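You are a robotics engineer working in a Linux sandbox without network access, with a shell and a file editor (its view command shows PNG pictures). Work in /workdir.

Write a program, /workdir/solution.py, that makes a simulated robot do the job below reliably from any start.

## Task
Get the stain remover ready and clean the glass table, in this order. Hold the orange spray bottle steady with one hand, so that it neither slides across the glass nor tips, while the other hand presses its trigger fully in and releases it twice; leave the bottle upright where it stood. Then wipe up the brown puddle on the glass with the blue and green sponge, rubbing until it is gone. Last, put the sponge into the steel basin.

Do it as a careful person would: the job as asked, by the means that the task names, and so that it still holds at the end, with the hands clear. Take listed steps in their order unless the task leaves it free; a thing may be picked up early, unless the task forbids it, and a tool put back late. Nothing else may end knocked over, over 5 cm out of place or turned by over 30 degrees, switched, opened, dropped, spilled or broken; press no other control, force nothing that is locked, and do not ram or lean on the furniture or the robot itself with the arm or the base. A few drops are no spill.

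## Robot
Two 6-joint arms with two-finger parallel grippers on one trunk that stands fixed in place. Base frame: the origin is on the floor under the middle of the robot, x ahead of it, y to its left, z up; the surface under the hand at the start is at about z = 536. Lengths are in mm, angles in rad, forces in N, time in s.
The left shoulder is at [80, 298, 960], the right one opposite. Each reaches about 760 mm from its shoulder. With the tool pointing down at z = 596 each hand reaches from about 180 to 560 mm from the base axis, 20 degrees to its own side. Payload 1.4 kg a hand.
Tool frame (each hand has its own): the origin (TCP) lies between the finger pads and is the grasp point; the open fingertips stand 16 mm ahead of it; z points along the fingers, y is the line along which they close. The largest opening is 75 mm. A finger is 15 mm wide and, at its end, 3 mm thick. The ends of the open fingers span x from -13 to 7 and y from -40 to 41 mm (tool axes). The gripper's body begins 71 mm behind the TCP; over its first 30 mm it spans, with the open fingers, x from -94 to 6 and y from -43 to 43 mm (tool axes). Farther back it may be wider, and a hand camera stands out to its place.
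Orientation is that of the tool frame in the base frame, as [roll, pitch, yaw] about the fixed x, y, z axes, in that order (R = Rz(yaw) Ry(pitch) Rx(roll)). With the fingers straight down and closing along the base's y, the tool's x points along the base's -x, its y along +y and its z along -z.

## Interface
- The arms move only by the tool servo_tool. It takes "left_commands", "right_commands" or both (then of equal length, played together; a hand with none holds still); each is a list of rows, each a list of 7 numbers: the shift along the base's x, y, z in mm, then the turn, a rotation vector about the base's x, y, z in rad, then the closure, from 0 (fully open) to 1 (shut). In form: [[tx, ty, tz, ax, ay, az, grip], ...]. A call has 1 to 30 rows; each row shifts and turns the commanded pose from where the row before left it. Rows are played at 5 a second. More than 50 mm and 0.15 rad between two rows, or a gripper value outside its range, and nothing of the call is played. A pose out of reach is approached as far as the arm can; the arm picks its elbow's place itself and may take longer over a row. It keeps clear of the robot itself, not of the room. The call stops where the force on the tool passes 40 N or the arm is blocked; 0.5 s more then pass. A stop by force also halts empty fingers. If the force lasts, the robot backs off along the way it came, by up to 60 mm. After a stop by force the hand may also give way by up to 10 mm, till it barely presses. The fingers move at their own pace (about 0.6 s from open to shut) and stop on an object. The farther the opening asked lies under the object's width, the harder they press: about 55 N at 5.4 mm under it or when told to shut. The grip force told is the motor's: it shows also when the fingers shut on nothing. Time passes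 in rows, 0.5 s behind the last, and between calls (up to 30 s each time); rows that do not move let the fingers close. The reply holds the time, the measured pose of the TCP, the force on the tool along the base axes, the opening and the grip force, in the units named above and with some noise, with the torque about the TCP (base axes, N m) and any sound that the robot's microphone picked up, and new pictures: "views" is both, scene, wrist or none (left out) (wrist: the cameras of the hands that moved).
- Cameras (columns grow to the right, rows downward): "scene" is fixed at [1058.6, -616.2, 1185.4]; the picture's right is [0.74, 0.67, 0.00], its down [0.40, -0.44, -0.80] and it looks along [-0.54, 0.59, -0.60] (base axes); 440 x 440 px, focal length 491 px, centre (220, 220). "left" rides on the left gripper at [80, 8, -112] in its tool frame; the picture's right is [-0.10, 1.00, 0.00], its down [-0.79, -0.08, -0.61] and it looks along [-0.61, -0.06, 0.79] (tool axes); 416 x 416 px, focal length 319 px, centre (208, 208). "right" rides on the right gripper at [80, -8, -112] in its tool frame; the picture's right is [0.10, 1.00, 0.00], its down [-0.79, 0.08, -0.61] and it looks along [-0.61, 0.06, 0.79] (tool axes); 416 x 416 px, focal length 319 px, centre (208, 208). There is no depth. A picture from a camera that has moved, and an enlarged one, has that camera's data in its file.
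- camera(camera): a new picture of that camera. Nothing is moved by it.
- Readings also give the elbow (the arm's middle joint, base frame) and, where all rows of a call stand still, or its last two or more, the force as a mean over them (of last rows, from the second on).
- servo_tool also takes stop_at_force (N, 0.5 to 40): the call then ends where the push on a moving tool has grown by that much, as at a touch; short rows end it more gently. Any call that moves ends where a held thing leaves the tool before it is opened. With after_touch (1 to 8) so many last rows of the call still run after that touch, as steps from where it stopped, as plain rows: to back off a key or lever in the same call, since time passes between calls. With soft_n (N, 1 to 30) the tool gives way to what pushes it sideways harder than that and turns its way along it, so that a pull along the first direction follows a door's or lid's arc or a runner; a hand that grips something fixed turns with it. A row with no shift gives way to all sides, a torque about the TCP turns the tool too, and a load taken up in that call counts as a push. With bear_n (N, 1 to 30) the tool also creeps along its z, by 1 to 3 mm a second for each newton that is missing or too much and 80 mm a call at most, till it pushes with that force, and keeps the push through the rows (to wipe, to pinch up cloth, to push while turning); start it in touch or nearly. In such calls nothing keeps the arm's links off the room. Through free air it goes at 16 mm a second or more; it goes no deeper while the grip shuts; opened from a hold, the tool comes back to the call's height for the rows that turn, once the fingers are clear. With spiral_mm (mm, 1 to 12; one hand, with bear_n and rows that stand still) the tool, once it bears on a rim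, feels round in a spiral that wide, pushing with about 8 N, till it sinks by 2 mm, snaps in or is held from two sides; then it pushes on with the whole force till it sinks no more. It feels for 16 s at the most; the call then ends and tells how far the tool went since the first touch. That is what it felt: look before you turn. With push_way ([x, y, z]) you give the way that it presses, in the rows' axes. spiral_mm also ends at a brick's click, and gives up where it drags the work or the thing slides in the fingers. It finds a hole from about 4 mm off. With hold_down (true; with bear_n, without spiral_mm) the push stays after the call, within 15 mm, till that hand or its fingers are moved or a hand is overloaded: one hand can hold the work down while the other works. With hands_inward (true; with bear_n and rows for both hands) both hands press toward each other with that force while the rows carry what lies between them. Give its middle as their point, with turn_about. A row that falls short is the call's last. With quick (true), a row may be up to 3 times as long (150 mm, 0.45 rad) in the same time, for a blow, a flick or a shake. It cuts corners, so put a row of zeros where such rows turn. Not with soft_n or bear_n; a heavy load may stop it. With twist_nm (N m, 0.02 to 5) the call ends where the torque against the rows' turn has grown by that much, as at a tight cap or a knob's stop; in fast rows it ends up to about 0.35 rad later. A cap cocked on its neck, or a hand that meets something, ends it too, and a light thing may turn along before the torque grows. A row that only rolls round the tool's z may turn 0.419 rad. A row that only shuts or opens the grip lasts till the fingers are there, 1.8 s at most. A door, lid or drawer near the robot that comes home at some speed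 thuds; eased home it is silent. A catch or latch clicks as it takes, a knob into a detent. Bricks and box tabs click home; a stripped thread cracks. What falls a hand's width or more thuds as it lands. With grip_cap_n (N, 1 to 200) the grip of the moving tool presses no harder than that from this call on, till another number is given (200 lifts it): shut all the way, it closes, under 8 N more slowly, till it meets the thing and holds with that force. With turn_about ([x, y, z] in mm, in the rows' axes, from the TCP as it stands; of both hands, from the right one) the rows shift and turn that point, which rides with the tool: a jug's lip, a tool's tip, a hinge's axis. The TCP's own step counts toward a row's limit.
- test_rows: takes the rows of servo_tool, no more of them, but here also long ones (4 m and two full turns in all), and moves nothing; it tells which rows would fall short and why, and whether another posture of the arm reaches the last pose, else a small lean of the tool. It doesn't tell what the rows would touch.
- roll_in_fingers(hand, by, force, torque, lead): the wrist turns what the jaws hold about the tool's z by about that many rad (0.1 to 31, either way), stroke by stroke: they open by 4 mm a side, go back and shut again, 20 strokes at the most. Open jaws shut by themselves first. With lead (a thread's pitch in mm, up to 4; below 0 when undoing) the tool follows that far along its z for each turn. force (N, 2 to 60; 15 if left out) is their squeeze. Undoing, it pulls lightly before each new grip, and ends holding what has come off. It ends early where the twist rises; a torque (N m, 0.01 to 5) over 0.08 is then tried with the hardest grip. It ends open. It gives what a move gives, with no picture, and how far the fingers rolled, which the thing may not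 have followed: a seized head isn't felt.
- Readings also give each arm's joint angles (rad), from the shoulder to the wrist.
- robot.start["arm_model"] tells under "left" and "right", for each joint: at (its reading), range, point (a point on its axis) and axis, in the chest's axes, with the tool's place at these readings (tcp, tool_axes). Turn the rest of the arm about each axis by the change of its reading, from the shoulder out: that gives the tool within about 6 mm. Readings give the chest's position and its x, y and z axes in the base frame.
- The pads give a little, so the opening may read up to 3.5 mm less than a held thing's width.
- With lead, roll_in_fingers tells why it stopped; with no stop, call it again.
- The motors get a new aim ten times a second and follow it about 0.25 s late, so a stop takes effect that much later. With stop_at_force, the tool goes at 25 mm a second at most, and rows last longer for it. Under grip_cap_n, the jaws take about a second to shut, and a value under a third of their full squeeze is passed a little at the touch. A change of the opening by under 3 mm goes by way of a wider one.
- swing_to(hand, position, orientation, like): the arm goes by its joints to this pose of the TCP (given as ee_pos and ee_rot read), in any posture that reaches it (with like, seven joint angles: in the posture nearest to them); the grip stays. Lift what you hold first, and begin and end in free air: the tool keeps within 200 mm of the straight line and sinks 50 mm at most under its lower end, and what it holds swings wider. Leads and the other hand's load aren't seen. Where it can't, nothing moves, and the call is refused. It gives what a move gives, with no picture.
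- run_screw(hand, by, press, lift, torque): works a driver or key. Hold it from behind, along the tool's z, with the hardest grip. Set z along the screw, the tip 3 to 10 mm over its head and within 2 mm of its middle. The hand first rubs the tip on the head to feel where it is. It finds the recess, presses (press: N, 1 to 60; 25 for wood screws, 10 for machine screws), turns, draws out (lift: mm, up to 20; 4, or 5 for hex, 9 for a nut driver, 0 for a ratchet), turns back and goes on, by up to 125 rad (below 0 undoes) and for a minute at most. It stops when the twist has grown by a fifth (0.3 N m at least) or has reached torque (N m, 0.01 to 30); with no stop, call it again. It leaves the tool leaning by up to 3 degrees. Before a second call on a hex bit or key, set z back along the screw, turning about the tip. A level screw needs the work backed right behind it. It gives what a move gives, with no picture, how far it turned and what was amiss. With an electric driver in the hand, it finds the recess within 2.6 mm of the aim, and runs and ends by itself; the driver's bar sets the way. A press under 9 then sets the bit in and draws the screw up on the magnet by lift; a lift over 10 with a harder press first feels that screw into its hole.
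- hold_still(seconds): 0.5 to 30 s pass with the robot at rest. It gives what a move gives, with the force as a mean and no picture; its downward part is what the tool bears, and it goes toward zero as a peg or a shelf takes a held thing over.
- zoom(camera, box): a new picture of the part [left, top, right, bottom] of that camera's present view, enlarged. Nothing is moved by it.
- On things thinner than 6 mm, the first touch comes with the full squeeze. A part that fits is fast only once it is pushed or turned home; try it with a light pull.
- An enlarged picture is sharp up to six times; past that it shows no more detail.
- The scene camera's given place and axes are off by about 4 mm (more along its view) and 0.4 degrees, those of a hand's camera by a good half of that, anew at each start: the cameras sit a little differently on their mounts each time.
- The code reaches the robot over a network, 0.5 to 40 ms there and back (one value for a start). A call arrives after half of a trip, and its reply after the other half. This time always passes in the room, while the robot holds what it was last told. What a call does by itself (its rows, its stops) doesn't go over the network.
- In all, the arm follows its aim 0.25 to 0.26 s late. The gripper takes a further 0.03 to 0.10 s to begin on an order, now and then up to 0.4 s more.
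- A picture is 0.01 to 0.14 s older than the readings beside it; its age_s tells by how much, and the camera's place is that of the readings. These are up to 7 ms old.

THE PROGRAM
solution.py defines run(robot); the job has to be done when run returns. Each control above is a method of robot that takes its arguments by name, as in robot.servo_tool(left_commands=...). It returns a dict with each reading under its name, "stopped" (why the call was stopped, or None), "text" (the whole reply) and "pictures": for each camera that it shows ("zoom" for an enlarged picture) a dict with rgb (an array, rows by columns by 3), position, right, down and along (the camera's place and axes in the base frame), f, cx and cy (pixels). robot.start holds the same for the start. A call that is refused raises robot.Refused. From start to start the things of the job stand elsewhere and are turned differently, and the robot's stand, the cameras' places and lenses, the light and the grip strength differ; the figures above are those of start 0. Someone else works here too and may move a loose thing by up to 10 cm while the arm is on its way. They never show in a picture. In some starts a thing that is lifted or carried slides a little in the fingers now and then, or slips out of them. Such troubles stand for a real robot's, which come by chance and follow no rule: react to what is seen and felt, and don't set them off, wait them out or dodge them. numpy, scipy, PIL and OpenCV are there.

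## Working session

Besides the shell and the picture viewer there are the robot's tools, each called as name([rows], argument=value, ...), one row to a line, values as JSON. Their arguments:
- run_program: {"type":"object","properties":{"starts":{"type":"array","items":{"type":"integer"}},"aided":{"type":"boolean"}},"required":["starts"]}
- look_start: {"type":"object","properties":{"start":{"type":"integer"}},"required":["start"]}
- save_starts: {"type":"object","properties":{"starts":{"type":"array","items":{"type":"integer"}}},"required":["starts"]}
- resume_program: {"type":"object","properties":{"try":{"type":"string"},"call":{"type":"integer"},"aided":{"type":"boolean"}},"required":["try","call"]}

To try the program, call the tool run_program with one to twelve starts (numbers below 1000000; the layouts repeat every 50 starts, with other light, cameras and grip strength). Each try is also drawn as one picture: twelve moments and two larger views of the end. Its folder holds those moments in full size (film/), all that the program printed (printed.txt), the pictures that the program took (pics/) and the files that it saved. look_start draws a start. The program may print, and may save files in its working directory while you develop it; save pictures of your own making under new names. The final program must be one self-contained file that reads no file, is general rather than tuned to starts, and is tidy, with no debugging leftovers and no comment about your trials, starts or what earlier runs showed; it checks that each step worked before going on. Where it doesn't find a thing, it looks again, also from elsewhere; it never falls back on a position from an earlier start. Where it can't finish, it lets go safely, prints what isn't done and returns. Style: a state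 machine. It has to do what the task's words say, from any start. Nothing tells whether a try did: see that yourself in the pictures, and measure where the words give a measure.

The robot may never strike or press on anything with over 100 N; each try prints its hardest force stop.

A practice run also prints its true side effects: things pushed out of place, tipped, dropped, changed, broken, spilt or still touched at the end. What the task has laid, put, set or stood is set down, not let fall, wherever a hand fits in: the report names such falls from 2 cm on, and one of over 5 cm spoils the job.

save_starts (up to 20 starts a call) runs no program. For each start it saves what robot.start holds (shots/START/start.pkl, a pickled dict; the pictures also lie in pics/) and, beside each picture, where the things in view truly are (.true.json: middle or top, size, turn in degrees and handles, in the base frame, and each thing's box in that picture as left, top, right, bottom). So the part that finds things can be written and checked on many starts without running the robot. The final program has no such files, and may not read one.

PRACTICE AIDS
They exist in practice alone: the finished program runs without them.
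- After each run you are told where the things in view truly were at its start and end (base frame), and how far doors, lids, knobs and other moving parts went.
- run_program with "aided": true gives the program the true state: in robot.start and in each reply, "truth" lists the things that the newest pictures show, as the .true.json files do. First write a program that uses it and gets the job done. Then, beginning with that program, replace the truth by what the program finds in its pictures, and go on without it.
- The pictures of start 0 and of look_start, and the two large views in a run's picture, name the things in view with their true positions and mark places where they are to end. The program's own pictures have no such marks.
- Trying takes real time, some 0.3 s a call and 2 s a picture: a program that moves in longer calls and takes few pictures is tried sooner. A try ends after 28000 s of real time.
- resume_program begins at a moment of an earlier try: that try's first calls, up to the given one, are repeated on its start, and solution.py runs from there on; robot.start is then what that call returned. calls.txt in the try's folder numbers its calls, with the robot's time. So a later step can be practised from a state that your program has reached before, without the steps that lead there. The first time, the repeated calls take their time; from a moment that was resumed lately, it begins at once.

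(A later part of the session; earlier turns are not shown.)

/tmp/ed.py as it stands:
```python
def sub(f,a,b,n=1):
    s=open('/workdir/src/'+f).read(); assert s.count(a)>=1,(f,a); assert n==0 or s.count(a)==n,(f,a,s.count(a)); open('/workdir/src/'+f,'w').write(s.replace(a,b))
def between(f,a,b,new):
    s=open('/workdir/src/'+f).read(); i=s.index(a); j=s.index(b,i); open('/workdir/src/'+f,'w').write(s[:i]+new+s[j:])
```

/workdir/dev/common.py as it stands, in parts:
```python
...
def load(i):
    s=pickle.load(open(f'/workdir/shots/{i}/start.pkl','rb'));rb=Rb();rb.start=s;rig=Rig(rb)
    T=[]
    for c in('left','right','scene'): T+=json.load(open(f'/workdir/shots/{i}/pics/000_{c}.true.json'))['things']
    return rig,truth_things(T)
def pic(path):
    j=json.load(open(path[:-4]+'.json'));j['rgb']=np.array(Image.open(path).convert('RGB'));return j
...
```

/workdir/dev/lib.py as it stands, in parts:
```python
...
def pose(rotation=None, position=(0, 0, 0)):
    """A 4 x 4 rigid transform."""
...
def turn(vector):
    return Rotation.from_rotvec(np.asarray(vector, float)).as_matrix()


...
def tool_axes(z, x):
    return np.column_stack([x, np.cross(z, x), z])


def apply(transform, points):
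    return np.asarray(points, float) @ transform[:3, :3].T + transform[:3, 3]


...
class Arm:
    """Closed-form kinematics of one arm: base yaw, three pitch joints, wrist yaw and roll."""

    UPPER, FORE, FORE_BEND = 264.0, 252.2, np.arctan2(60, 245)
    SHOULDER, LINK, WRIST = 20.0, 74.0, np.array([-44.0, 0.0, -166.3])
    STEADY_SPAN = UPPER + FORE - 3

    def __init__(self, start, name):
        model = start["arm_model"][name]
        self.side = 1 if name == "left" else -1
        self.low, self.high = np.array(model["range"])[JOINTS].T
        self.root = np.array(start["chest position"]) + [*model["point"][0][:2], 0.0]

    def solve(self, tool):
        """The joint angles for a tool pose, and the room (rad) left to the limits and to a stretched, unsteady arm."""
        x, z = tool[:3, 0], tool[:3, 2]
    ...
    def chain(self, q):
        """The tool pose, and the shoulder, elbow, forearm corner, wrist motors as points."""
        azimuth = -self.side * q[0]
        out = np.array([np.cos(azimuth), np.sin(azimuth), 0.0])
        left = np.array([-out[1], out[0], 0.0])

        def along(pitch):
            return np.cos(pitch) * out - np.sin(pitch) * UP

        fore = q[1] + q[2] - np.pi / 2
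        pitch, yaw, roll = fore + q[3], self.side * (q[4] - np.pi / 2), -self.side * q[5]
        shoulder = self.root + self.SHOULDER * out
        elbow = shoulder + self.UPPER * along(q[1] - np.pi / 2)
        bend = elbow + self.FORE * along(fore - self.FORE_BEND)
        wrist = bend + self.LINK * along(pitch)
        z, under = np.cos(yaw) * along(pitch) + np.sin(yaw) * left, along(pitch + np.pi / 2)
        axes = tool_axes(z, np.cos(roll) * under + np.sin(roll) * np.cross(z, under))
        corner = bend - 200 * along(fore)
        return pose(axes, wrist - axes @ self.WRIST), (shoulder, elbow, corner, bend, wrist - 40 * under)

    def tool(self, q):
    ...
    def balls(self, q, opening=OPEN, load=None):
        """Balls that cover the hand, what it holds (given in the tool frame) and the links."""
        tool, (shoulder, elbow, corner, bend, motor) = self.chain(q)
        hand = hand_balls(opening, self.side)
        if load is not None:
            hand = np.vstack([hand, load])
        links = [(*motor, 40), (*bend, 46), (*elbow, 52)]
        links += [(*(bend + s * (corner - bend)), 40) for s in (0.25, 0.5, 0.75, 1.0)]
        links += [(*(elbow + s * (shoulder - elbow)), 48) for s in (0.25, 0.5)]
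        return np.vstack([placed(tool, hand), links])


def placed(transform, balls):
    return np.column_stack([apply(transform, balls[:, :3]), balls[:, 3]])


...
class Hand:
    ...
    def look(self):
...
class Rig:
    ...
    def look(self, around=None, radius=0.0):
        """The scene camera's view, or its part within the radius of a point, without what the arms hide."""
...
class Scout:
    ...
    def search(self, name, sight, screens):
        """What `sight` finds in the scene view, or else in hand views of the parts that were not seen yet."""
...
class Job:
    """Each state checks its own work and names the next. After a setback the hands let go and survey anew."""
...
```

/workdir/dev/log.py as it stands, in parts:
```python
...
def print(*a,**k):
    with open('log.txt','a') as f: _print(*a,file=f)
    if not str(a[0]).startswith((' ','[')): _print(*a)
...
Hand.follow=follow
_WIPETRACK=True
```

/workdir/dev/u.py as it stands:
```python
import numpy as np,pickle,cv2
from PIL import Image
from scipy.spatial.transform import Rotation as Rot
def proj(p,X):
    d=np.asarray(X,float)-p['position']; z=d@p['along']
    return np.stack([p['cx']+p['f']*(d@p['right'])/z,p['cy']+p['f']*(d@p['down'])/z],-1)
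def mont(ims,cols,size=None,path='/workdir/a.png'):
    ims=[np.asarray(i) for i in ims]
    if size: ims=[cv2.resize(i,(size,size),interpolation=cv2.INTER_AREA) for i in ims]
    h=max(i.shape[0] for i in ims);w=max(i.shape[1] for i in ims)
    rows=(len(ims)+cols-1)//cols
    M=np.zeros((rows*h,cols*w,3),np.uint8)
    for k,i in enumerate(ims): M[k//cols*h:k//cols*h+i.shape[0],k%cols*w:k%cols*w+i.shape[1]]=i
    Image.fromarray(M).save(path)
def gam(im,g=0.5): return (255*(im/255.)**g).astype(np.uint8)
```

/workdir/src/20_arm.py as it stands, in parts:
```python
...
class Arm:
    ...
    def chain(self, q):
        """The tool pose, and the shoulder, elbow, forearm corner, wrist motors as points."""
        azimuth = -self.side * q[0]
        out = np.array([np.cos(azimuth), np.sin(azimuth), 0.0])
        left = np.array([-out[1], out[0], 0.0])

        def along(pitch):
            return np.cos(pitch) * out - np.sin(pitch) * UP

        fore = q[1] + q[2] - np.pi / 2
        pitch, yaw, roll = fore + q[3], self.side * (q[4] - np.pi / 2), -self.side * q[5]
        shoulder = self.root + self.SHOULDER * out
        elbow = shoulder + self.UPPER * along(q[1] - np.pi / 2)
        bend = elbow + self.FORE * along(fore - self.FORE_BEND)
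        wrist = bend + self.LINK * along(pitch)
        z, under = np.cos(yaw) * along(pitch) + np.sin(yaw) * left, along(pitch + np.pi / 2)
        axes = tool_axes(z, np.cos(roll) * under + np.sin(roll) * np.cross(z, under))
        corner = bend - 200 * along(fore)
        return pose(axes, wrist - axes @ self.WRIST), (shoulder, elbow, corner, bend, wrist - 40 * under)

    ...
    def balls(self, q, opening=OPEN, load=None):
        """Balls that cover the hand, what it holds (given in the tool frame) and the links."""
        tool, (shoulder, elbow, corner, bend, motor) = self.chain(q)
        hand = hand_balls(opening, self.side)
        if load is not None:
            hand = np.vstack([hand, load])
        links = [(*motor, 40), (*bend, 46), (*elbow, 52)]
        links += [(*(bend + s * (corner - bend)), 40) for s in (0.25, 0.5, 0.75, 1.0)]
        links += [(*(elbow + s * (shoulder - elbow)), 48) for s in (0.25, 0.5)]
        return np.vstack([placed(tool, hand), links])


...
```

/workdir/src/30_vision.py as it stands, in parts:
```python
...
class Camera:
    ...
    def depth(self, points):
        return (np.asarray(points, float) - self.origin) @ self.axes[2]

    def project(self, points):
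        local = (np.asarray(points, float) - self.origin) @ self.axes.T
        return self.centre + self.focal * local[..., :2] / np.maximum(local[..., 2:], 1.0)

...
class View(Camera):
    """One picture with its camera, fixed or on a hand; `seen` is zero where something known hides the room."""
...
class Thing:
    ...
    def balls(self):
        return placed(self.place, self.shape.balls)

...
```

```bash
cd /workdir/dev; awk '$1>=134 && $1<=142' ../runs/043_start22/moves.txt | cut -c1-230; grep -A3 "pick" ../runs/043_start22/log.txt | grep twist; grep twist ../runs/043_start22/log.txt | head -2| cut -c1-200; cat > t22.py <<'E'
from common import *
import ast
rig,T=load(22);h=rig.left
L=[l for l in open('../runs/043_start22/moves.txt') if l.startswith('138 ')][0]
pos=ast.literal_eval(re.search(r'pos (\[.*?\])',L)[1]);rot=ast.literal_eval(re.search(r'rot (\[.*?\])',L)[1])
rig.reading['left_ee_pos']=pos;rig.reading['left_ee_rot']=rot;rig.reading['left_opening']=38
h.shift=np.array([-4.2,-3.2,-1.6]);h.twist=turn(np.radians([-0.6,-2.3,0.7]))
p=pic('../runs/043_start22/pics/156_zoom.png');v=View(p)
a=cv2.resize(gam(p['rgb'],.6),None,fx=1.8,fy=1.8);b=a.copy()
for k,(x,y,z,r) in enumerate(h.balls()):
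    u=v.project((x,y,z))*1.8;cv2.circle(b,tuple(u.astype(int).tolist()),int(1.8*r*v.focal/v.depth((x,y,z))),(255,0,255) if k==26 else (0,255,255),1)
Image.fromarray(np.hstack([a,b])).save('/tmp/o22.png');print(h.balls()[26:29],h.q)
E
python3 t22.py
```

```text
134 left 4 sum [23.8 42.   0. ] [ 0.4 -0.1 -0. ] from [379.1  61.3 555.4] pos [384.9, 98.0, 559.2] rot [-3.093, -0.082, 2.599] q [0.536, 1.468, 0.0, 1.208, 0.548, 1.524, -0.007] F [-2.7, -1.8, 2.3] 38.7 9.4 
136 left 4 sum [ 2.6 30.6 -0.3] [-0.1 -0.   0. ] from [403.  103.3 555.5] pos [399.4, 120.8, 558.8] rot [-3.084, -0.035, 2.604] q [0.469, 1.433, 0.0, 1.285, 0.461, 1.515, -0.068] F [2.9, -4.0, -0.9] 38.3 8.7 
138 left 4 sum [-7.5 -5.4 -8. ] [0.7 0.9 0.2] from [405.5 133.9 555.2] pos [399.8, 121.7, 558.6] rot [-3.103, -0.044, 2.604] q [0.475, 1.442, 0.0, 1.269, 0.478, 1.536, -0.063] F [1.2, 0.0, 3.2] 38.7 9.9 
140 left 4 sum [ -8.2 -33.7  -0.2] [ 0.1 -0.1 -0. ] from [398.1 128.4 547.2] pos [395.1, 105.4, 559.0] rot [3.119, -0.068, 2.611] q [0.534, 1.47, 0.0, 1.199, 0.541, 1.593, 0.003] F [-4.6, 5.9, 9.3] 38.7 9.8 
142 left 4 sum [-24.  -41.5  -0. ] [-0.4  0.2  0. ] from [389.9  94.7 547.1] pos [378.1, 62.3, 559.1] rot [3.112, -0.044, 2.616] q [0.639, 1.478, 0.0, 1.169, 0.541, 1.595, 0.115] F [-2.1, 5.4, 7.3] 38.7 9.6 
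    left 37.9 9.0 shift[-3.4 -3.8 -1.2] twist[-0.7 -2.3  0.6]
    B[568.0, 100.0, 648.0] 61.0 0 left 37.9 9.1 shift[-3.4 -3.8 -1.2] twist[-0.7 -2.3  0.6]
[[ 472.   81.  723.   40.]
 [ 437.  100.  797.   46.]
 [ 308.  168. 1003.   52.]] [ 0.  1.  1.  0.  2. -0.]
```

View /tmp/o22.png

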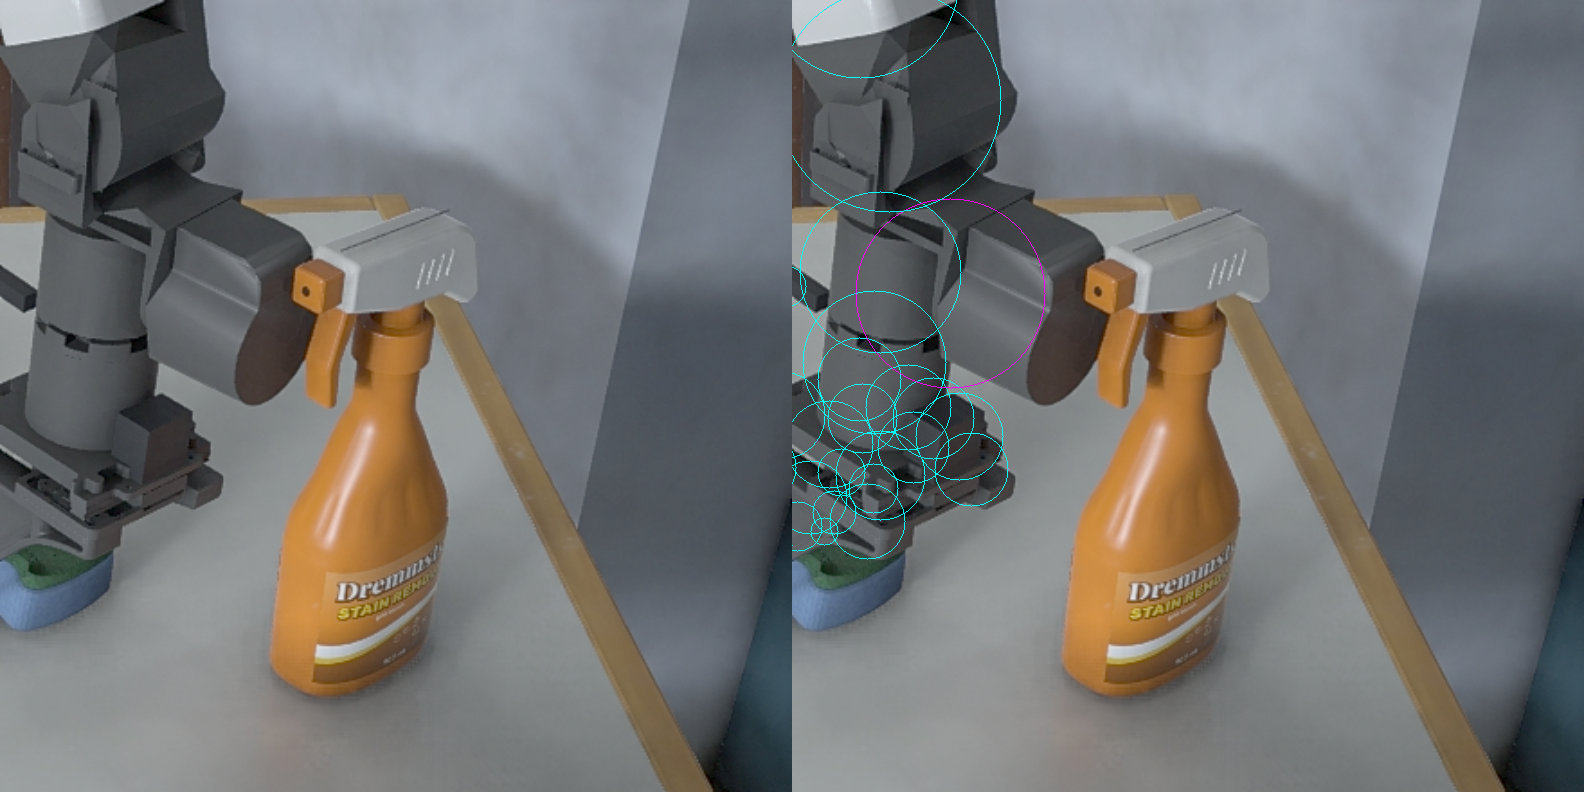

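```bash
cd /workdir; pkill -f tall.py; PYTHONPATH=/tmp python3 - <<'E'
from ed import *
sub('20_arm.py','''        """The tool pose, and the shoulder, elbow, forearm corner, wrist motors as points."""''','''        """The tool pose, and as points the shoulder, elbow, forearm corner, bend, wrist and its motor's end."""''')
sub('20_arm.py','(shoulder, elbow, corner, bend, wrist - 40 * under)','(shoulder, elbow, corner, bend, wrist, wrist - 70 * under)')
sub('20_arm.py','(shoulder, elbow, corner, bend, motor) = self.chain(q)','(shoulder, elbow, corner, bend, wrist, motor) = self.chain(q)')
sub('20_arm.py','links = [(*motor, 40), (*bend, 46), (*elbow, 52)]','links = [(*motor, 35), (*(wrist + motor) / 2, 40), (*bend, 46), (*elbow, 52)]')
E
sed -i 's/^_WIPETRACK=True/_WIPETRACK=False/' dev/log.py
cat > dev/overlay.py <<'E'

_hi2=Job.home_in
def home_in(self,hand,thing,grasp,*a,**k):
    seen=_hi2(self,hand,thing,grasp,*a,**k)
    v=self.rig.look(apply(hand.tool,(-30,0,-150)),230)
    im=cv2.resize((255*(v.colour/255)**.6).astype(np.uint8),None,fx=1.5,fy=1.5)
    m=np.zeros(im.shape[:2],np.uint8)
    for x,y,z,r in hand.balls():
        cv2.circle(m,tuple((v.project((x,y,z))*1.5).astype(int).tolist()),int(1.5*r*v.focal/v.depth((x,y,z))),1,-1)
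    cv2.drawContours(im,cv2.findContours(m,cv2.RETR_LIST,cv2.CHAIN_APPROX_NONE)[0],-1,(0,255,255),1)
    cv2.imwrite(f'ov_{_N[0]:03d}.png',im[...,::-1]);return seen
Job.home_in=home_in
E
./build.sh src/[0-9]* dev/log.py dev/overlay.py; cat /tmp/all?.txt | tail -n +28 | grep -v "^ [0-7]/"
```

```text
18/0 plans 1838 r s-10.5 room0.33,0.26 | l room0.35 cov1.00 | tk42 ho112 [350.  40.] rooms0.38,0.61,0.73 fall4 t46
18/1 plans 1765 r s-10.4 room0.37,0.27 | l room0.33 cov1.00 | tk42 ho111 [350.  40.] rooms0.40,0.63,0.70 fall4 t42
 9/0 plans 1117 r s -7.9 room0.42,0.14 | l room0.45 cov1.00 | tk42 ho469 [375. -35.] rooms0.40,0.52,0.80 fall11 t63
 9/1 plans 1605 r s -6.5 room0.37,0.21 | l room0.41 cov1.00 | tk42 ho421 [350. -10.] rooms0.47,0.48,0.79 fall11 t71
 9/2 plans  542 r s-10.7 room0.34,0.02 | l room0.55 cov1.00 | tk42 ho433 [350. -10.] rooms0.52,0.30,0.66 fall11 t58
11/0 plans 4470 r s -4.7 room0.35,0.16 | l room0.76 cov1.00 | tk42 ho147 [375. -10.] rooms0.25,0.36,0.68 fall11 t70
11/1 plans 3844 r s -5.0 room0.35,0.13 | l room0.68 cov1.00 | tk42 ho137 [375. -35.] rooms0.18,0.69,0.48 fall4 t44
11/2 plans 4522 r s -4.7 room0.32,0.15 | l room0.78 cov1.00 | tk42 ho147 [375. -35.] rooms0.28,0.50,0.74 fall11 t58
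13/0 plans 2486 r s -7.0 room0.60,0.24 | l room0.36 cov1.00 | tk36 ho253 [425. -10.] rooms0.31,0.67,0.14 fall11 t39
13/1 plans 2517 r s -7.0 room0.67,0.24 | l room0.19 cov1.00 | tk36 ho247 [425. -10.] rooms0.29,0.64,0.21 fall11 t55
13/2 plans 2490 r s -9.7 room0.41,0.34 | l room0.50 cov1.00 | tk36 ho252 [425. -10.] rooms0.35,0.63,0.10 fall11 t36
15/0 plans 6169 l s -3.4 room0.43,0.47 | l room0.80 cov1.00 | tk42 ho98 [350. 215.] rooms0.82,0.49,0.81 fall11 t40
15/1 plans 6531 l s -3.0 room0.42,0.28 | l room0.80 cov1.00 | tk42 ho99 [350. 215.] rooms0.80,0.47,0.81 fall11 t45
15/2 plans 5120 l s -3.4 room0.52,0.46 | l room0.79 cov1.00 | tk42 ho97 [350. 215.] rooms0.80,0.27,0.82 fall8 t44
17/0 plans 2731 r s -7.6 room1.06,0.26 | l room0.49 cov1.00 | tk40 ho282 [400.  15.] rooms0.63,0.66,0.29 fall8 t39
17/1 plans 2726 r s -7.6 room0.97,0.27 | l room0.52 cov1.00 | tk36 ho257 [400.  15.] rooms0.64,0.50,0.22 fall11 t28
17/2 plans 3189 r s -7.6 room0.30,0.06 | l room0.54 cov1.00 | tk38 ho257 [400.  15.] rooms0.55,0.56,0.36 fall11 t28
19/0 plans 3112 r s -6.5 room1.20,0.27 | l room0.75 cov1.00 | tk30 ho277 [425. -10.] rooms0.31,0.72,0.06 fall11 t26
```

run_program(starts=[22,21,6], aided=true)

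```text
start 22: the program ran to its end; ended at 247 s after 162 calls; force stops 0; side effects: none; picture: runs/044_start22/film.png
truly, at the start (base frame, mm): small spray bottle middle [562.0, 96.0, 648.0], turned 57.0 degrees; small spray bottle trigger middle [545.0, 71.0, 716.0], turned to -0.0 degrees (shut 0.0, open 20.0); sponge middle [455.0, 252.0, 552.0]; steel basin middle [535.0, -279.0, 575.0], turned 144.0 degrees
truly, at the end (base frame, mm): small spray bottle middle [566.0, 99.0, 648.0], turned 56.0 degrees; small spray bottle trigger middle [549.0, 73.0, 716.0], turned to -0.0 degrees (shut 0.0, open 20.0); sponge middle [529.0, -270.0, 556.0]; steel basin middle [535.0, -279.0, 575.0], turned 144.0 degrees
truly, parts that move: small spray bottle trigger turns from 0 (shut) to 20 (open) degrees: -0 at the start, -0 to 20 on the way, -0 at the end
The job is done.

start 21: the program ran to its end; ended at 221 s after 170 calls; force stops 0; side effects: none; picture: runs/044_start21/film.png
truly, at the start (base frame, mm): small spray bottle middle [410.0, -121.0, 648.0], turned 152.0 degrees; small spray bottle trigger middle [437.0, -135.0, 716.0], turned to -0.0 degrees (shut 0.0, open 20.0); sponge middle [626.0, 228.0, 552.0]; steel basin middle [676.0, -208.0, 575.0], turned 2.0 degrees
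truly, at the end (base frame, mm): small spray bottle middle [406.0, -118.0, 648.0], turned 153.0 degrees; small spray bottle trigger middle [433.0, -132.0, 716.0], turned to -0.0 degrees (shut 0.0, open 20.0); sponge middle [647.0, -228.0, 558.0]; steel basin middle [676.0, -208.0, 575.0], turned 2.0 degrees
truly, parts that move: small spray bottle trigger turns from 0 (shut) to 20 (open) degrees: -0 at the start, -0 to 20 on the way, -0 at the end
The job is done.

start 6: the program ran to its end; ended at 229 s after 167 calls; force stops 0; side effects: none; picture: runs/044_start6/film.png
truly, at the start (base frame, mm): small spray bottle middle [565.0, -3.0, 648.0], turned 93.0 degrees; small spray bottle trigger middle [566.0, -33.0, 716.0], turned to -0.0 degrees (shut 0.0, open 20.0); sponge middle [568.0, 272.0, 552.0]; steel basin middle [740.0, -244.0, 575.0], turned -120.0 degrees
truly, at the end (base frame, mm): small spray bottle middle [566.0, -1.0, 648.0], turned 93.0 degrees; small spray bottle trigger middle [568.0, -32.0, 716.0], turned to -0.0 degrees (shut 0.0, open 20.0); sponge middle [730.0, -245.0, 556.0]; steel basin middle [740.0, -244.0, 575.0], turned -120.0 degrees
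truly, parts that move: small spray bottle trigger turns from 0 (shut) to 20 (open) degrees: -0 at the start, -0 to 20 on the way, -0 at the end
The job is done.
```

```bash
cd /workdir; python3 - <<'E'
import glob,cv2,numpy as np
f=sorted(glob.glob('runs/044*/ov_*.png'));print(f)
im=[cv2.resize(cv2.imread(p),(500,500),interpolation=cv2.INTER_AREA) for p in f][:12]
cv2.imwrite('/tmp/ov.png',np.vstack([np.hstack(im[i:i+4]) for i in range(0,12,4)]))
E
cat /tmp/all?.txt | grep -E "^(1[0246]|8)/|^ 8/"; grep -c "" runs/044*/log.txt; grep -h "Setback\|^\[.*aim" runs/044*/log.txt
```

```text
['runs/044_start21/ov_029.png', 'runs/044_start21/ov_044.png', 'runs/044_start21/ov_098.png', 'runs/044_start21/ov_150.png', 'runs/044_start22/ov_040.png', 'runs/044_start22/ov_056.png', 'runs/044_start22/ov_095.png', 'runs/044_start22/ov_141.png', 'runs/044_start6/ov_032.png', 'runs/044_start6/ov_048.png', 'runs/044_start6/ov_097.png', 'runs/044_start6/ov_147.png']
 8/0 plans 2463 r s -4.9 room0.52,0.29 | l room0.82 cov1.00 | tk42 ho445 [400. -35.] rooms0.32,0.36,0.74 fall11 t47
 8/1 plans 2404 r s -5.7 room0.65,0.23 | l room0.81 cov1.00 | tk42 ho437 [375. -35.] rooms0.33,0.62,0.78 fall11 t58
 8/2 plans 2210 r s -5.6 room0.63,0.24 | l room0.79 cov1.00 | tk42 ho428 [375. -35.] rooms0.34,0.62,0.77 fall11 t67
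10/0 plans 2250 r s -9.4 room1.01,0.14 | l room0.63 cov1.00 | tk42 ho83 [ 475. -110.] rooms0.07,0.64,0.46 fall8 t36
10/1 plans 1604 l s-11.4 room0.68,0.20 | l room0.66 cov1.00 | tk42 ho81 [ 475. -110.] rooms0.31,0.58,0.37 fall8 t34
10/2 plans 1822 r s -7.5 room1.20,0.27 | l room0.50 cov1.00 | tk38 ho65 [325. 115.] rooms0.80,0.40,0.31 fall4 t34
12/0 plans 1306 r s-10.7 room0.45,0.14 | l room0.24 cov1.00 | tk42 ho253 [400. -10.] rooms0.23,0.61,0.30 fall11 t47
12/1 plans 1405 r s-10.3 room0.47,0.16 | l room0.09 cov1.00 | tk40 ho244 [400. -10.] rooms0.40,0.69,0.29 fall8 t37
12/2 plans 1668 r s-10.1 room0.38,0.17 | l room0.27 cov1.00 | tk42 ho251 [400. -10.] rooms0.25,0.68,0.38 fall11 t57
14/0 plans 1198 l s -8.2 room0.12,0.26 | l room0.29 cov1.00 | tk42 ho280 [450. -85.] rooms0.38,0.56,0.62 fall11 t47
14/1 plans 1829 l s -5.9 room0.31,0.33 | l room0.45 cov1.00 | tk42 ho267 [450. -85.] rooms0.56,0.41,0.33 fall11 t63
14/2 plans  697 l s -6.6 room0.30,0.23 | l room0.32 cov1.00 | tk42 ho162 [450. -85.] rooms0.35,0.31,0.45 fall4 t35
16/0 plans 4357 l s -4.7 room0.36,0.22 | l room0.82 cov1.00 | tk42 ho387 [425. -10.] rooms0.31,0.43,0.22 fall11 t38
16/1 plans 2944 l s -6.6 room0.41,0.23 | l room0.82 cov1.00 | tk42 ho334 [400.  15.] rooms0.34,0.64,0.28 fall11 t44
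16/2 plans 3420 l s -6.6 room0.38,0.06 | l room0.81 cov1.00 | tk42 ho388 [425. -10.] rooms0.37,0.62,0.33 fall11 t46
runs/044_start21/log.txt:92
runs/044_start22/log.txt:92
runs/044_start6/log.txt:98
[10] t=4 aim
[10] t=4 aim
[10] t=4 aim
```

View /tmp/ov.png

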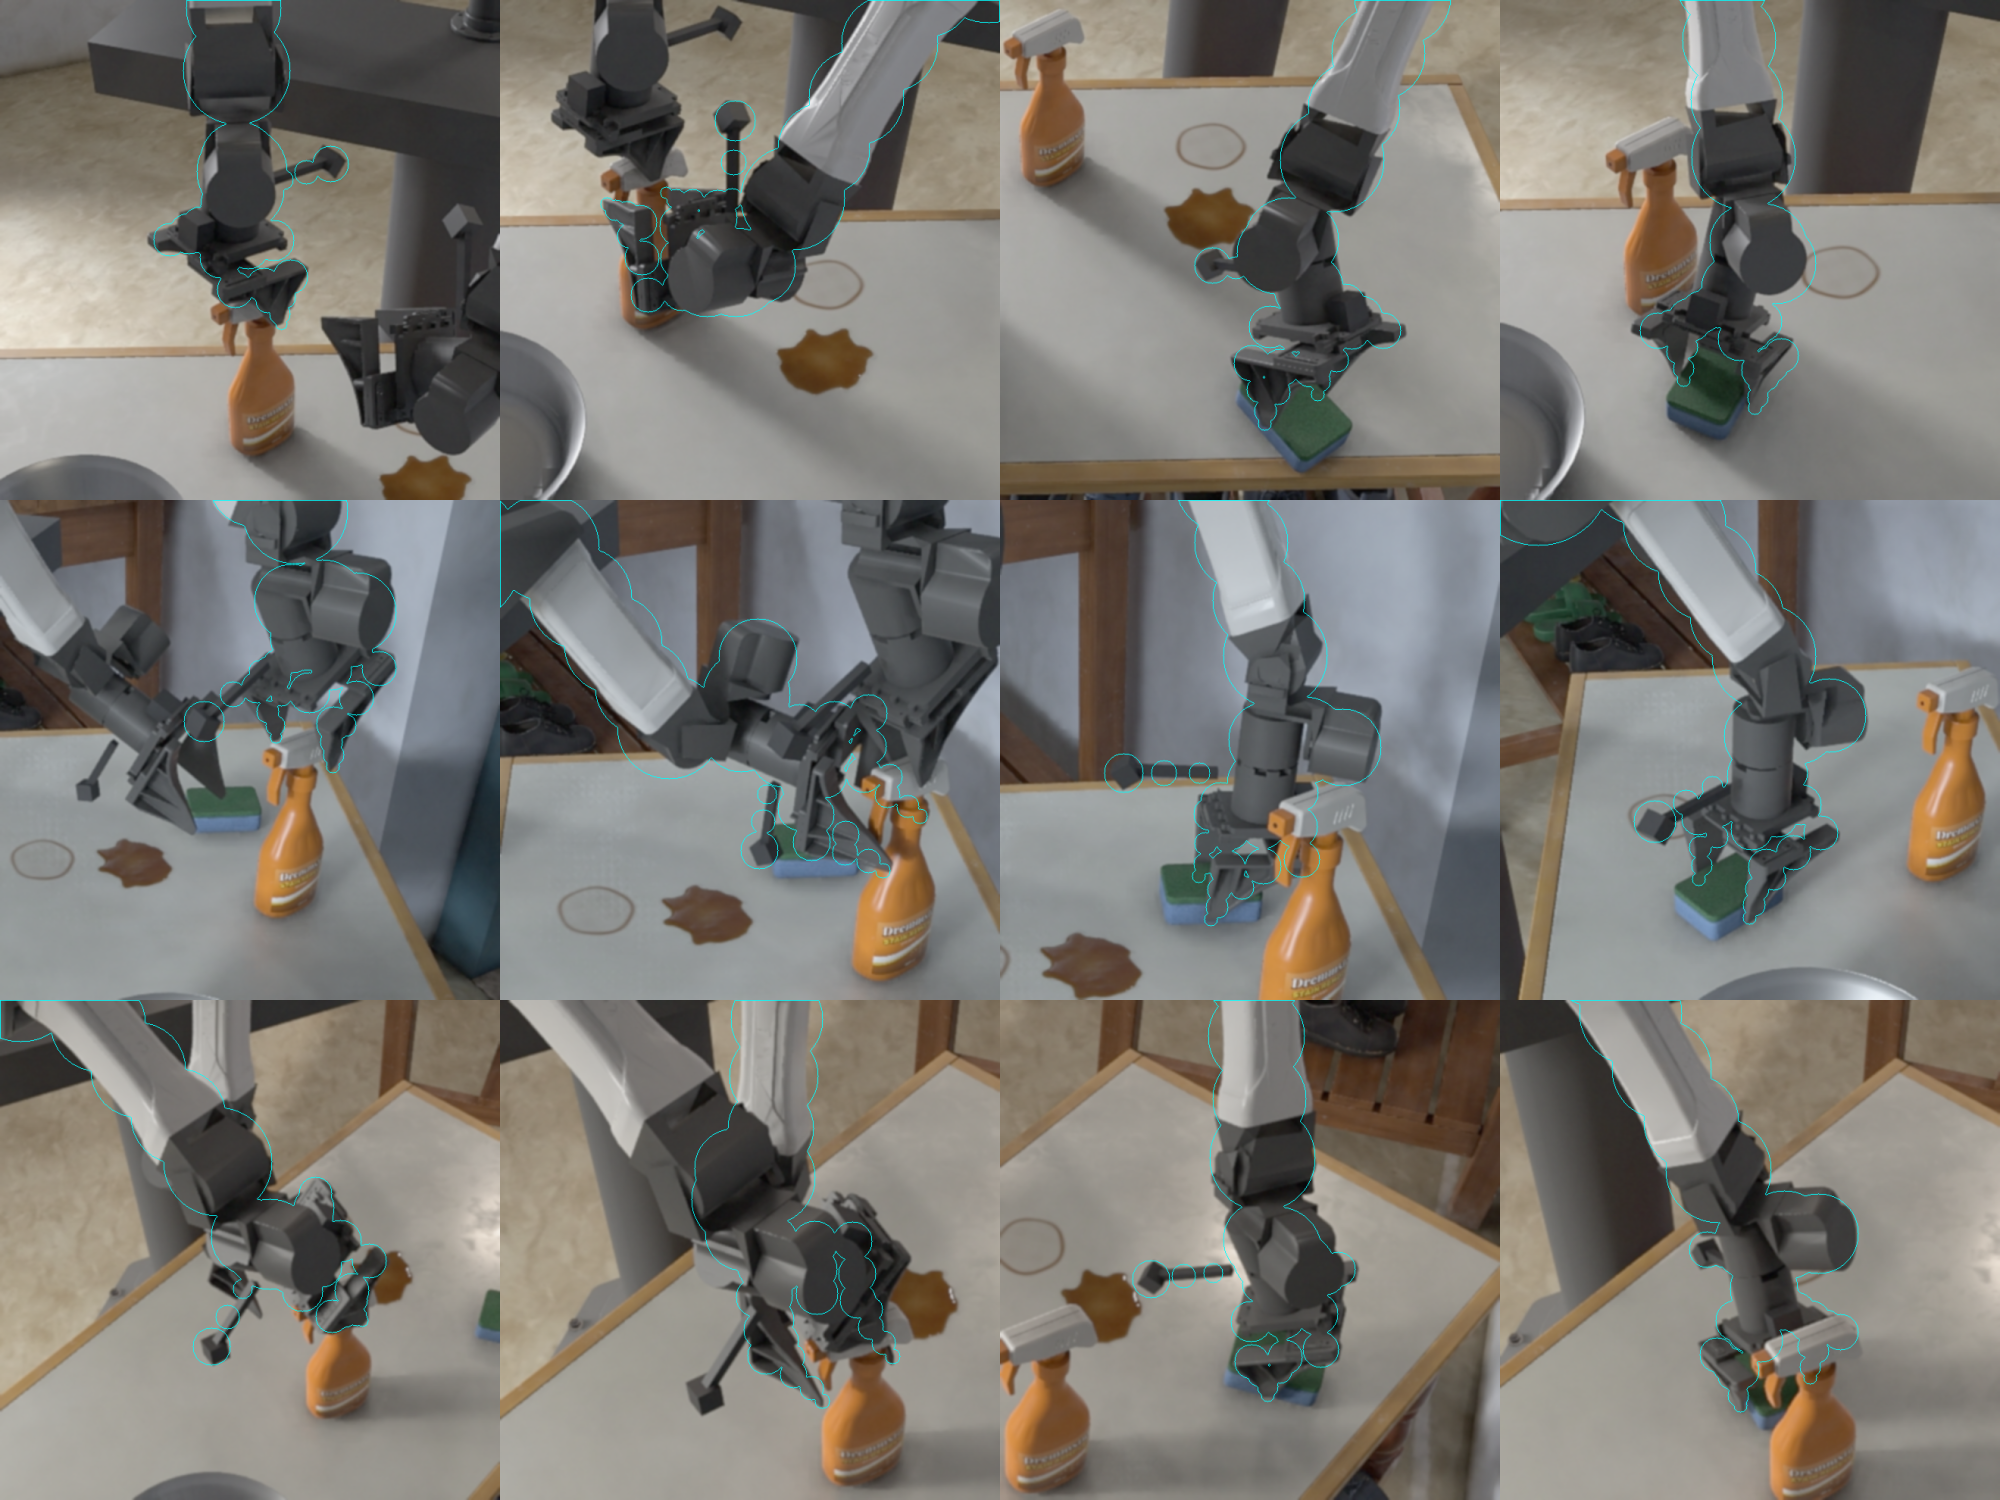

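```bash
cd /workdir; PYTHONPATH=/tmp python3 - <<'E'
from ed import *
sub('20_arm.py','''        """The tool pose, and as points the shoulder, elbow, forearm corner, bend, wrist and its motor's end."""''','''        """The tool pose, the pose of the wrist's housing, and shoulder, elbow, forearm corner and bend as points."""''')
sub('20_arm.py','''        corner = bend - 200 * along(fore)
        return pose(axes, wrist - axes @ self.WRIST), (shoulder, elbow, corner, bend, wrist, wrist - 70 * under)
''','''        housing, corner = pose(tool_axes(along(pitch), under), wrist), bend - 200 * along(fore)
        return pose(axes, wrist - axes @ self.WRIST), housing, (shoulder, elbow, corner, bend)
''')
sub('20_arm.py','tool, (shoulder, elbow, corner, bend, wrist, motor) = self.chain(q)','tool, housing, (shoulder, elbow, corner, bend) = self.chain(q)')
sub('20_arm.py','links = [(*motor, 35), (*(wrist + motor) / 2, 40), (*bend, 46), (*elbow, 52)]','links = [(*bend, 46), (*elbow, 52)]')
sub('20_arm.py','np.vstack([placed(tool, hand), links])','np.vstack([placed(tool, hand), placed(housing, self.HOUSING), links])')
sub('20_arm.py','''    STEADY_SPAN = UPPER + FORE - 3
''','''    STEADY_SPAN = UPPER + FORE - 3
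    HOUSING = np.array([(-70, 0, 0, 35), (-66, 0, -18, 33), (-35, 0, -4, 39), (0, 0, -36, 36)], float)
''')
E
python3 - <<'E'
s=open('/workdir/dev/log.py').read()
print([l for l in s.split('\n') if 'chain' in l])
E
./build.sh src/[0-9]* dev/log.py; cd dev; cat ../src/[0-9]* > lib.py; sed -n '/^def balls/,$p' lib.py | head -0; grep -n "def tool_axes" -A2 lib.py
```

```text
[]
49:def tool_axes(z, x):
50-    return np.column_stack([x, np.cross(z, x), z])
51-
```

run_program(starts=[100,101,102,103,104,105,106,107,108,109,110,111])

```text
start 100: the program ran to its end; ended at 216 s after 153 calls; force stops 0; side effects: none; picture: runs/045_start100/film.png
truly, at the start (base frame, mm): small spray bottle middle [575.0, 165.0, 648.0], turned -177.0 degrees; small spray bottle trigger middle [605.0, 167.0, 716.0], turned to -0.0 degrees (shut 0.0, open 20.0); sponge middle [509.0, 298.0, 552.0]; steel basin middle [723.0, -215.0, 575.0], turned 119.0 degrees
truly, at the end (base frame, mm): small spray bottle middle [574.0, 168.0, 648.0], turned -176.0 degrees; small spray bottle trigger middle [605.0, 170.0, 716.0], turned to -0.0 degrees (shut 0.0, open 20.0); sponge middle [714.0, -211.0, 556.0]; steel basin middle [723.0, -215.0, 575.0], turned 119.0 degrees
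truly, parts that move: small spray bottle trigger turns from 0 (shut) to 20 (open) degrees: -0 at the start, -0 to 20 on the way, -0 at the end
The job is done.

start 101: the program ran to its end; ended at 261 s after 169 calls; force stops 0; side effects: none; picture: runs/045_start101/film.png
truly, at the start (base frame, mm): small spray bottle middle [434.0, -18.0, 648.0], turned 135.0 degrees; small spray bottle trigger middle [456.0, -40.0, 716.0], turned to -0.0 degrees (shut 0.0, open 20.0); sponge middle [524.0, 149.0, 552.0]; steel basin middle [487.0, -317.0, 575.0], turned -162.0 degrees
truly, at the end (base frame, mm): small spray bottle middle [428.0, -18.0, 648.0], turned 136.0 degrees; small spray bottle trigger middle [450.0, -40.0, 716.0], turned to -0.0 degrees (shut 0.0, open 20.0); sponge middle [486.0, -310.0, 556.0]; steel basin middle [487.0, -317.0, 575.0], turned -162.0 degrees
truly, parts that move: small spray bottle trigger turns from 0 (shut) to 20 (open) degrees: -0 at the start, -0 to 20 on the way, -0 at the end
The job is done.

start 102: the program ran to its end; ended at 243 s after 177 calls; force stops 0; side effects: none; picture: runs/045_start102/film.png
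truly, at the start (base frame, mm): small spray bottle middle [602.0, 59.0, 648.0], turned 176.0 degrees; small spray bottle trigger middle [633.0, 57.0, 716.0], turned to -0.0 degrees (shut 0.0, open 20.0); sponge middle [578.0, 272.0, 552.0]; steel basin middle [570.0, -215.0, 575.0], turned 32.0 degrees
truly, at the end (base frame, mm): small spray bottle middle [604.0, 65.0, 648.0], turned 178.0 degrees; small spray bottle trigger middle [635.0, 64.0, 716.0], turned to -0.0 degrees (shut 0.0, open 20.0); sponge middle [563.0, -214.0, 556.0]; steel basin middle [570.0, -215.0, 575.0], turned 32.0 degrees
truly, parts that move: small spray bottle trigger turns from 0 (shut) to 20 (open) degrees: -0 at the start, -0 to 20 on the way, -0 at the end
The job is done.

start 103: the program ran to its end; ended at 256 s after 169 calls; force stops 0; side effects: none; picture: runs/045_start103/film.png
truly, at the start (base frame, mm): small spray bottle middle [479.0, -30.0, 648.0], turned 169.0 degrees; small spray bottle trigger middle [509.0, -36.0, 716.0], turned to -0.0 degrees (shut 0.0, open 20.0); sponge middle [553.0, 191.0, 552.0]; steel basin middle [530.0, -336.0, 575.0], turned -67.0 degrees
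truly, at the end (base frame, mm): small spray bottle middle [481.0, -29.0, 648.0], turned 169.0 degrees; small spray bottle trigger middle [511.0, -35.0, 716.0], turned to -0.0 degrees (shut 0.0, open 20.0); sponge middle [522.0, -308.0, 556.0]; steel basin middle [530.0, -336.0, 575.0], turned -67.0 degrees
truly, parts that move: small spray bottle trigger turns from 0 (shut) to 20 (open) degrees: -0 at the start, -0 to 20 on the way, -0 at the end
The job is done.

start 104: the program ran to its end; ended at 266 s after 179 calls; force stops 0; side effects: none; picture: runs/045_start104/film.png
truly, at the start (base frame, mm): small spray bottle middle [534.0, -51.0, 648.0], turned 15.0 degrees; small spray bottle trigger middle [505.0, -59.0, 716.0], turned to -0.0 degrees (shut 0.0, open 20.0); sponge middle [492.0, 289.0, 552.0]; steel basin middle [508.0, -353.0, 575.0], turned -135.0 degrees
truly, at the end (base frame, mm): small spray bottle middle [534.0, -50.0, 648.0], turned 15.0 degrees; small spray bottle trigger middle [505.0, -58.0, 716.0], turned to -0.0 degrees (shut 0.0, open 20.0); sponge middle [510.0, -349.0, 556.0]; steel basin middle [508.0, -353.0, 575.0], turned -135.0 degrees
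truly, parts that move: small spray bottle trigger turns from 0 (shut) to 20 (open) degrees: -0 at the start, -0 to 20 on the way, -0 at the end
The job is done.

start 105: the program ran to its end; ended at 239 s after 157 calls; force stops 0; side effects: none; picture: runs/045_start105/film.png
truly, at the start (base frame, mm): small spray bottle middle [508.0, -33.0, 648.0], turned -51.0 degrees; small spray bottle trigger middle [489.0, -9.0, 716.0], turned to -0.0 degrees (shut 0.0, open 20.0); sponge middle [537.0, 186.0, 552.0]; steel basin middle [678.0, -243.0, 575.0], turned 69.0 degrees
truly, at the end (base frame, mm): small spray bottle middle [516.0, -33.0, 648.0], turned -51.0 degrees; small spray bottle trigger middle [497.0, -9.0, 716.0], turned to -0.0 degrees (shut 0.0, open 20.0); sponge middle [677.0, -226.0, 556.0]; steel basin middle [678.0, -243.0, 575.0], turned 69.0 degrees
truly, parts that move: small spray bottle trigger turns from 0 (shut) to 20 (open) degrees: -0 at the start, -0 to 20 on the way, -0 at the end
The job is done.

start 106: the program ran to its end; ended at 218 s after 154 calls; force stops 0; side effects: none; picture: runs/045_start106/film.png
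truly, at the start (base frame, mm): small spray bottle middle [565.0, -3.0, 648.0], turned 93.0 degrees; small spray bottle trigger middle [566.0, -33.0, 716.0], turned to -0.0 degrees (shut 0.0, open 20.0); sponge middle [568.0, 272.0, 552.0]; steel basin middle [740.0, -244.0, 575.0], turned -120.0 degrees
truly, at the end (base frame, mm): small spray bottle middle [564.0, -1.0, 648.0], turned 93.0 degrees; small spray bottle trigger middle [566.0, -31.0, 716.0], turned to -0.0 degrees (shut 0.0, open 20.0); sponge middle [745.0, -241.0, 556.0]; steel basin middle [740.0, -244.0, 575.0], turned -120.0 degrees
truly, parts that move: small spray bottle trigger turns from 0 (shut) to 20 (open) degrees: -0 at the start, -0 to 20 on the way, -0 at the end
The job is done.

start 107: the program ran to its end; ended at 244 s after 175 calls; force stops 0; side effects: none; picture: runs/045_start107/film.png
truly, at the start (base frame, mm): small spray bottle middle [518.0, -47.0, 648.0], turned -125.0 degrees; small spray bottle trigger middle [536.0, -22.0, 716.0], turned to -0.0 degrees (shut 0.0, open 20.0); sponge middle [531.0, 223.0, 552.0]; steel basin middle [658.0, -276.0, 575.0], turned 48.0 degrees
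truly, at the end (base frame, mm): small spray bottle middle [518.0, -45.0, 648.0], turned -124.0 degrees; small spray bottle trigger middle [535.0, -20.0, 716.0], turned to -0.0 degrees (shut 0.0, open 20.0); sponge middle [638.0, -262.0, 556.0]; steel basin middle [658.0, -276.0, 575.0], turned 48.0 degrees
truly, parts that move: small spray bottle trigger turns from 0 (shut) to 20 (open) degrees: -0 at the start, -0 to 20 on the way, -0 at the end
The job is done.

start 108: the program ran to its end; ended at 238 s after 151 calls; force stops 0; side effects: none; picture: runs/045_start108/film.png
truly, at the start (base frame, mm): small spray bottle middle [587.0, 7.0, 648.0], turned -170.0 degrees; small spray bottle trigger middle [617.0, 12.0, 716.0], turned to -0.0 degrees (shut 0.0, open 20.0); sponge middle [344.0, 296.0, 552.0]; steel basin middle [503.0, -291.0, 575.0], turned -65.0 degrees
truly, at the end (base frame, mm): small spray bottle middle [590.0, 8.0, 648.0], turned -171.0 degrees; small spray bottle trigger middle [620.0, 13.0, 716.0], turned to -0.0 degrees (shut 0.0, open 20.0); sponge middle [499.0, -289.0, 556.0]; steel basin middle [503.0, -291.0, 575.0], turned -65.0 degrees
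truly, parts that move: small spray bottle trigger turns from 0 (shut) to 20 (open) degrees: -0 at the start, -0 to 20 on the way, -0 at the end
The job is done.

start 109: the program ran to its end; ended at 231 s after 146 calls; force stops 0; side effects: none; picture: runs/045_start109/film.png
truly, at the start (base frame, mm): small spray bottle middle [597.0, 39.0, 648.0], turned 55.0 degrees; small spray bottle trigger middle [579.0, 14.0, 716.0], turned to -0.0 degrees (shut 0.0, open 20.0); sponge middle [482.0, 255.0, 552.0]; steel basin middle [468.0, -302.0, 575.0], turned -13.0 degrees
truly, at the end (base frame, mm): small spray bottle middle [595.0, 40.0, 648.0], turned 54.0 degrees; small spray bottle trigger middle [577.0, 15.0, 716.0], turned to -0.0 degrees (shut 0.0, open 20.0); sponge middle [470.0, -306.0, 556.0]; steel basin middle [468.0, -302.0, 575.0], turned -13.0 degrees
truly, parts that move: small spray bottle trigger turns from 0 (shut) to 20 (open) degrees: -0 at the start, -0 to 20 on the way, -0 at the end
The job is done.

start 110: the program ran to its end; ended at 239 s after 168 calls; force stops 0; side effects: none; picture: runs/045_start110/film.png
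truly, at the start (base frame, mm): small spray bottle middle [459.0, 33.0, 648.0], turned -138.0 degrees; small spray bottle trigger middle [482.0, 53.0, 716.0], turned to -0.0 degrees (shut 0.0, open 20.0); sponge middle [560.0, 197.0, 552.0]; steel basin middle [619.0, -243.0, 575.0], turned 119.0 degrees
truly, at the end (base frame, mm): small spray bottle middle [460.0, 35.0, 648.0], turned -136.0 degrees; small spray bottle trigger middle [482.0, 57.0, 716.0], turned to -0.0 degrees (shut 0.0, open 20.0); sponge middle [601.0, -236.0, 556.0]; steel basin middle [619.0, -243.0, 575.0], turned 119.0 degrees
truly, parts that move: small spray bottle trigger turns from 0 (shut) to 20 (open) degrees: -0 at the start, -0 to 20 on the way, -0 at the end
The job is done.

start 111: the program ran to its end; ended at 267 s after 158 calls; force stops 0; side effects: none; picture: runs/045_start111/film.png
truly, at the start (base frame, mm): small spray bottle middle [489.0, 36.0, 648.0], turned -26.0 degrees; small spray bottle trigger middle [462.0, 49.0, 716.0], turned to -0.0 degrees (shut 0.0, open 20.0); sponge middle [404.0, 296.0, 552.0]; steel basin middle [526.0, -327.0, 575.0], turned -136.0 degrees
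truly, at the end (base frame, mm): small spray bottle middle [491.0, 32.0, 648.0], turned -27.0 degrees; small spray bottle trigger middle [464.0, 46.0, 716.0], turned to -0.0 degrees (shut 0.0, open 20.0); sponge middle [521.0, -313.0, 556.0]; steel basin middle [526.0, -327.0, 575.0], turned -136.0 degrees
truly, parts that move: small spray bottle trigger turns from 0 (shut) to 20 (open) degrees: -0 at the start, -0 to 20 on the way, -0 at the end
The job is done.
```

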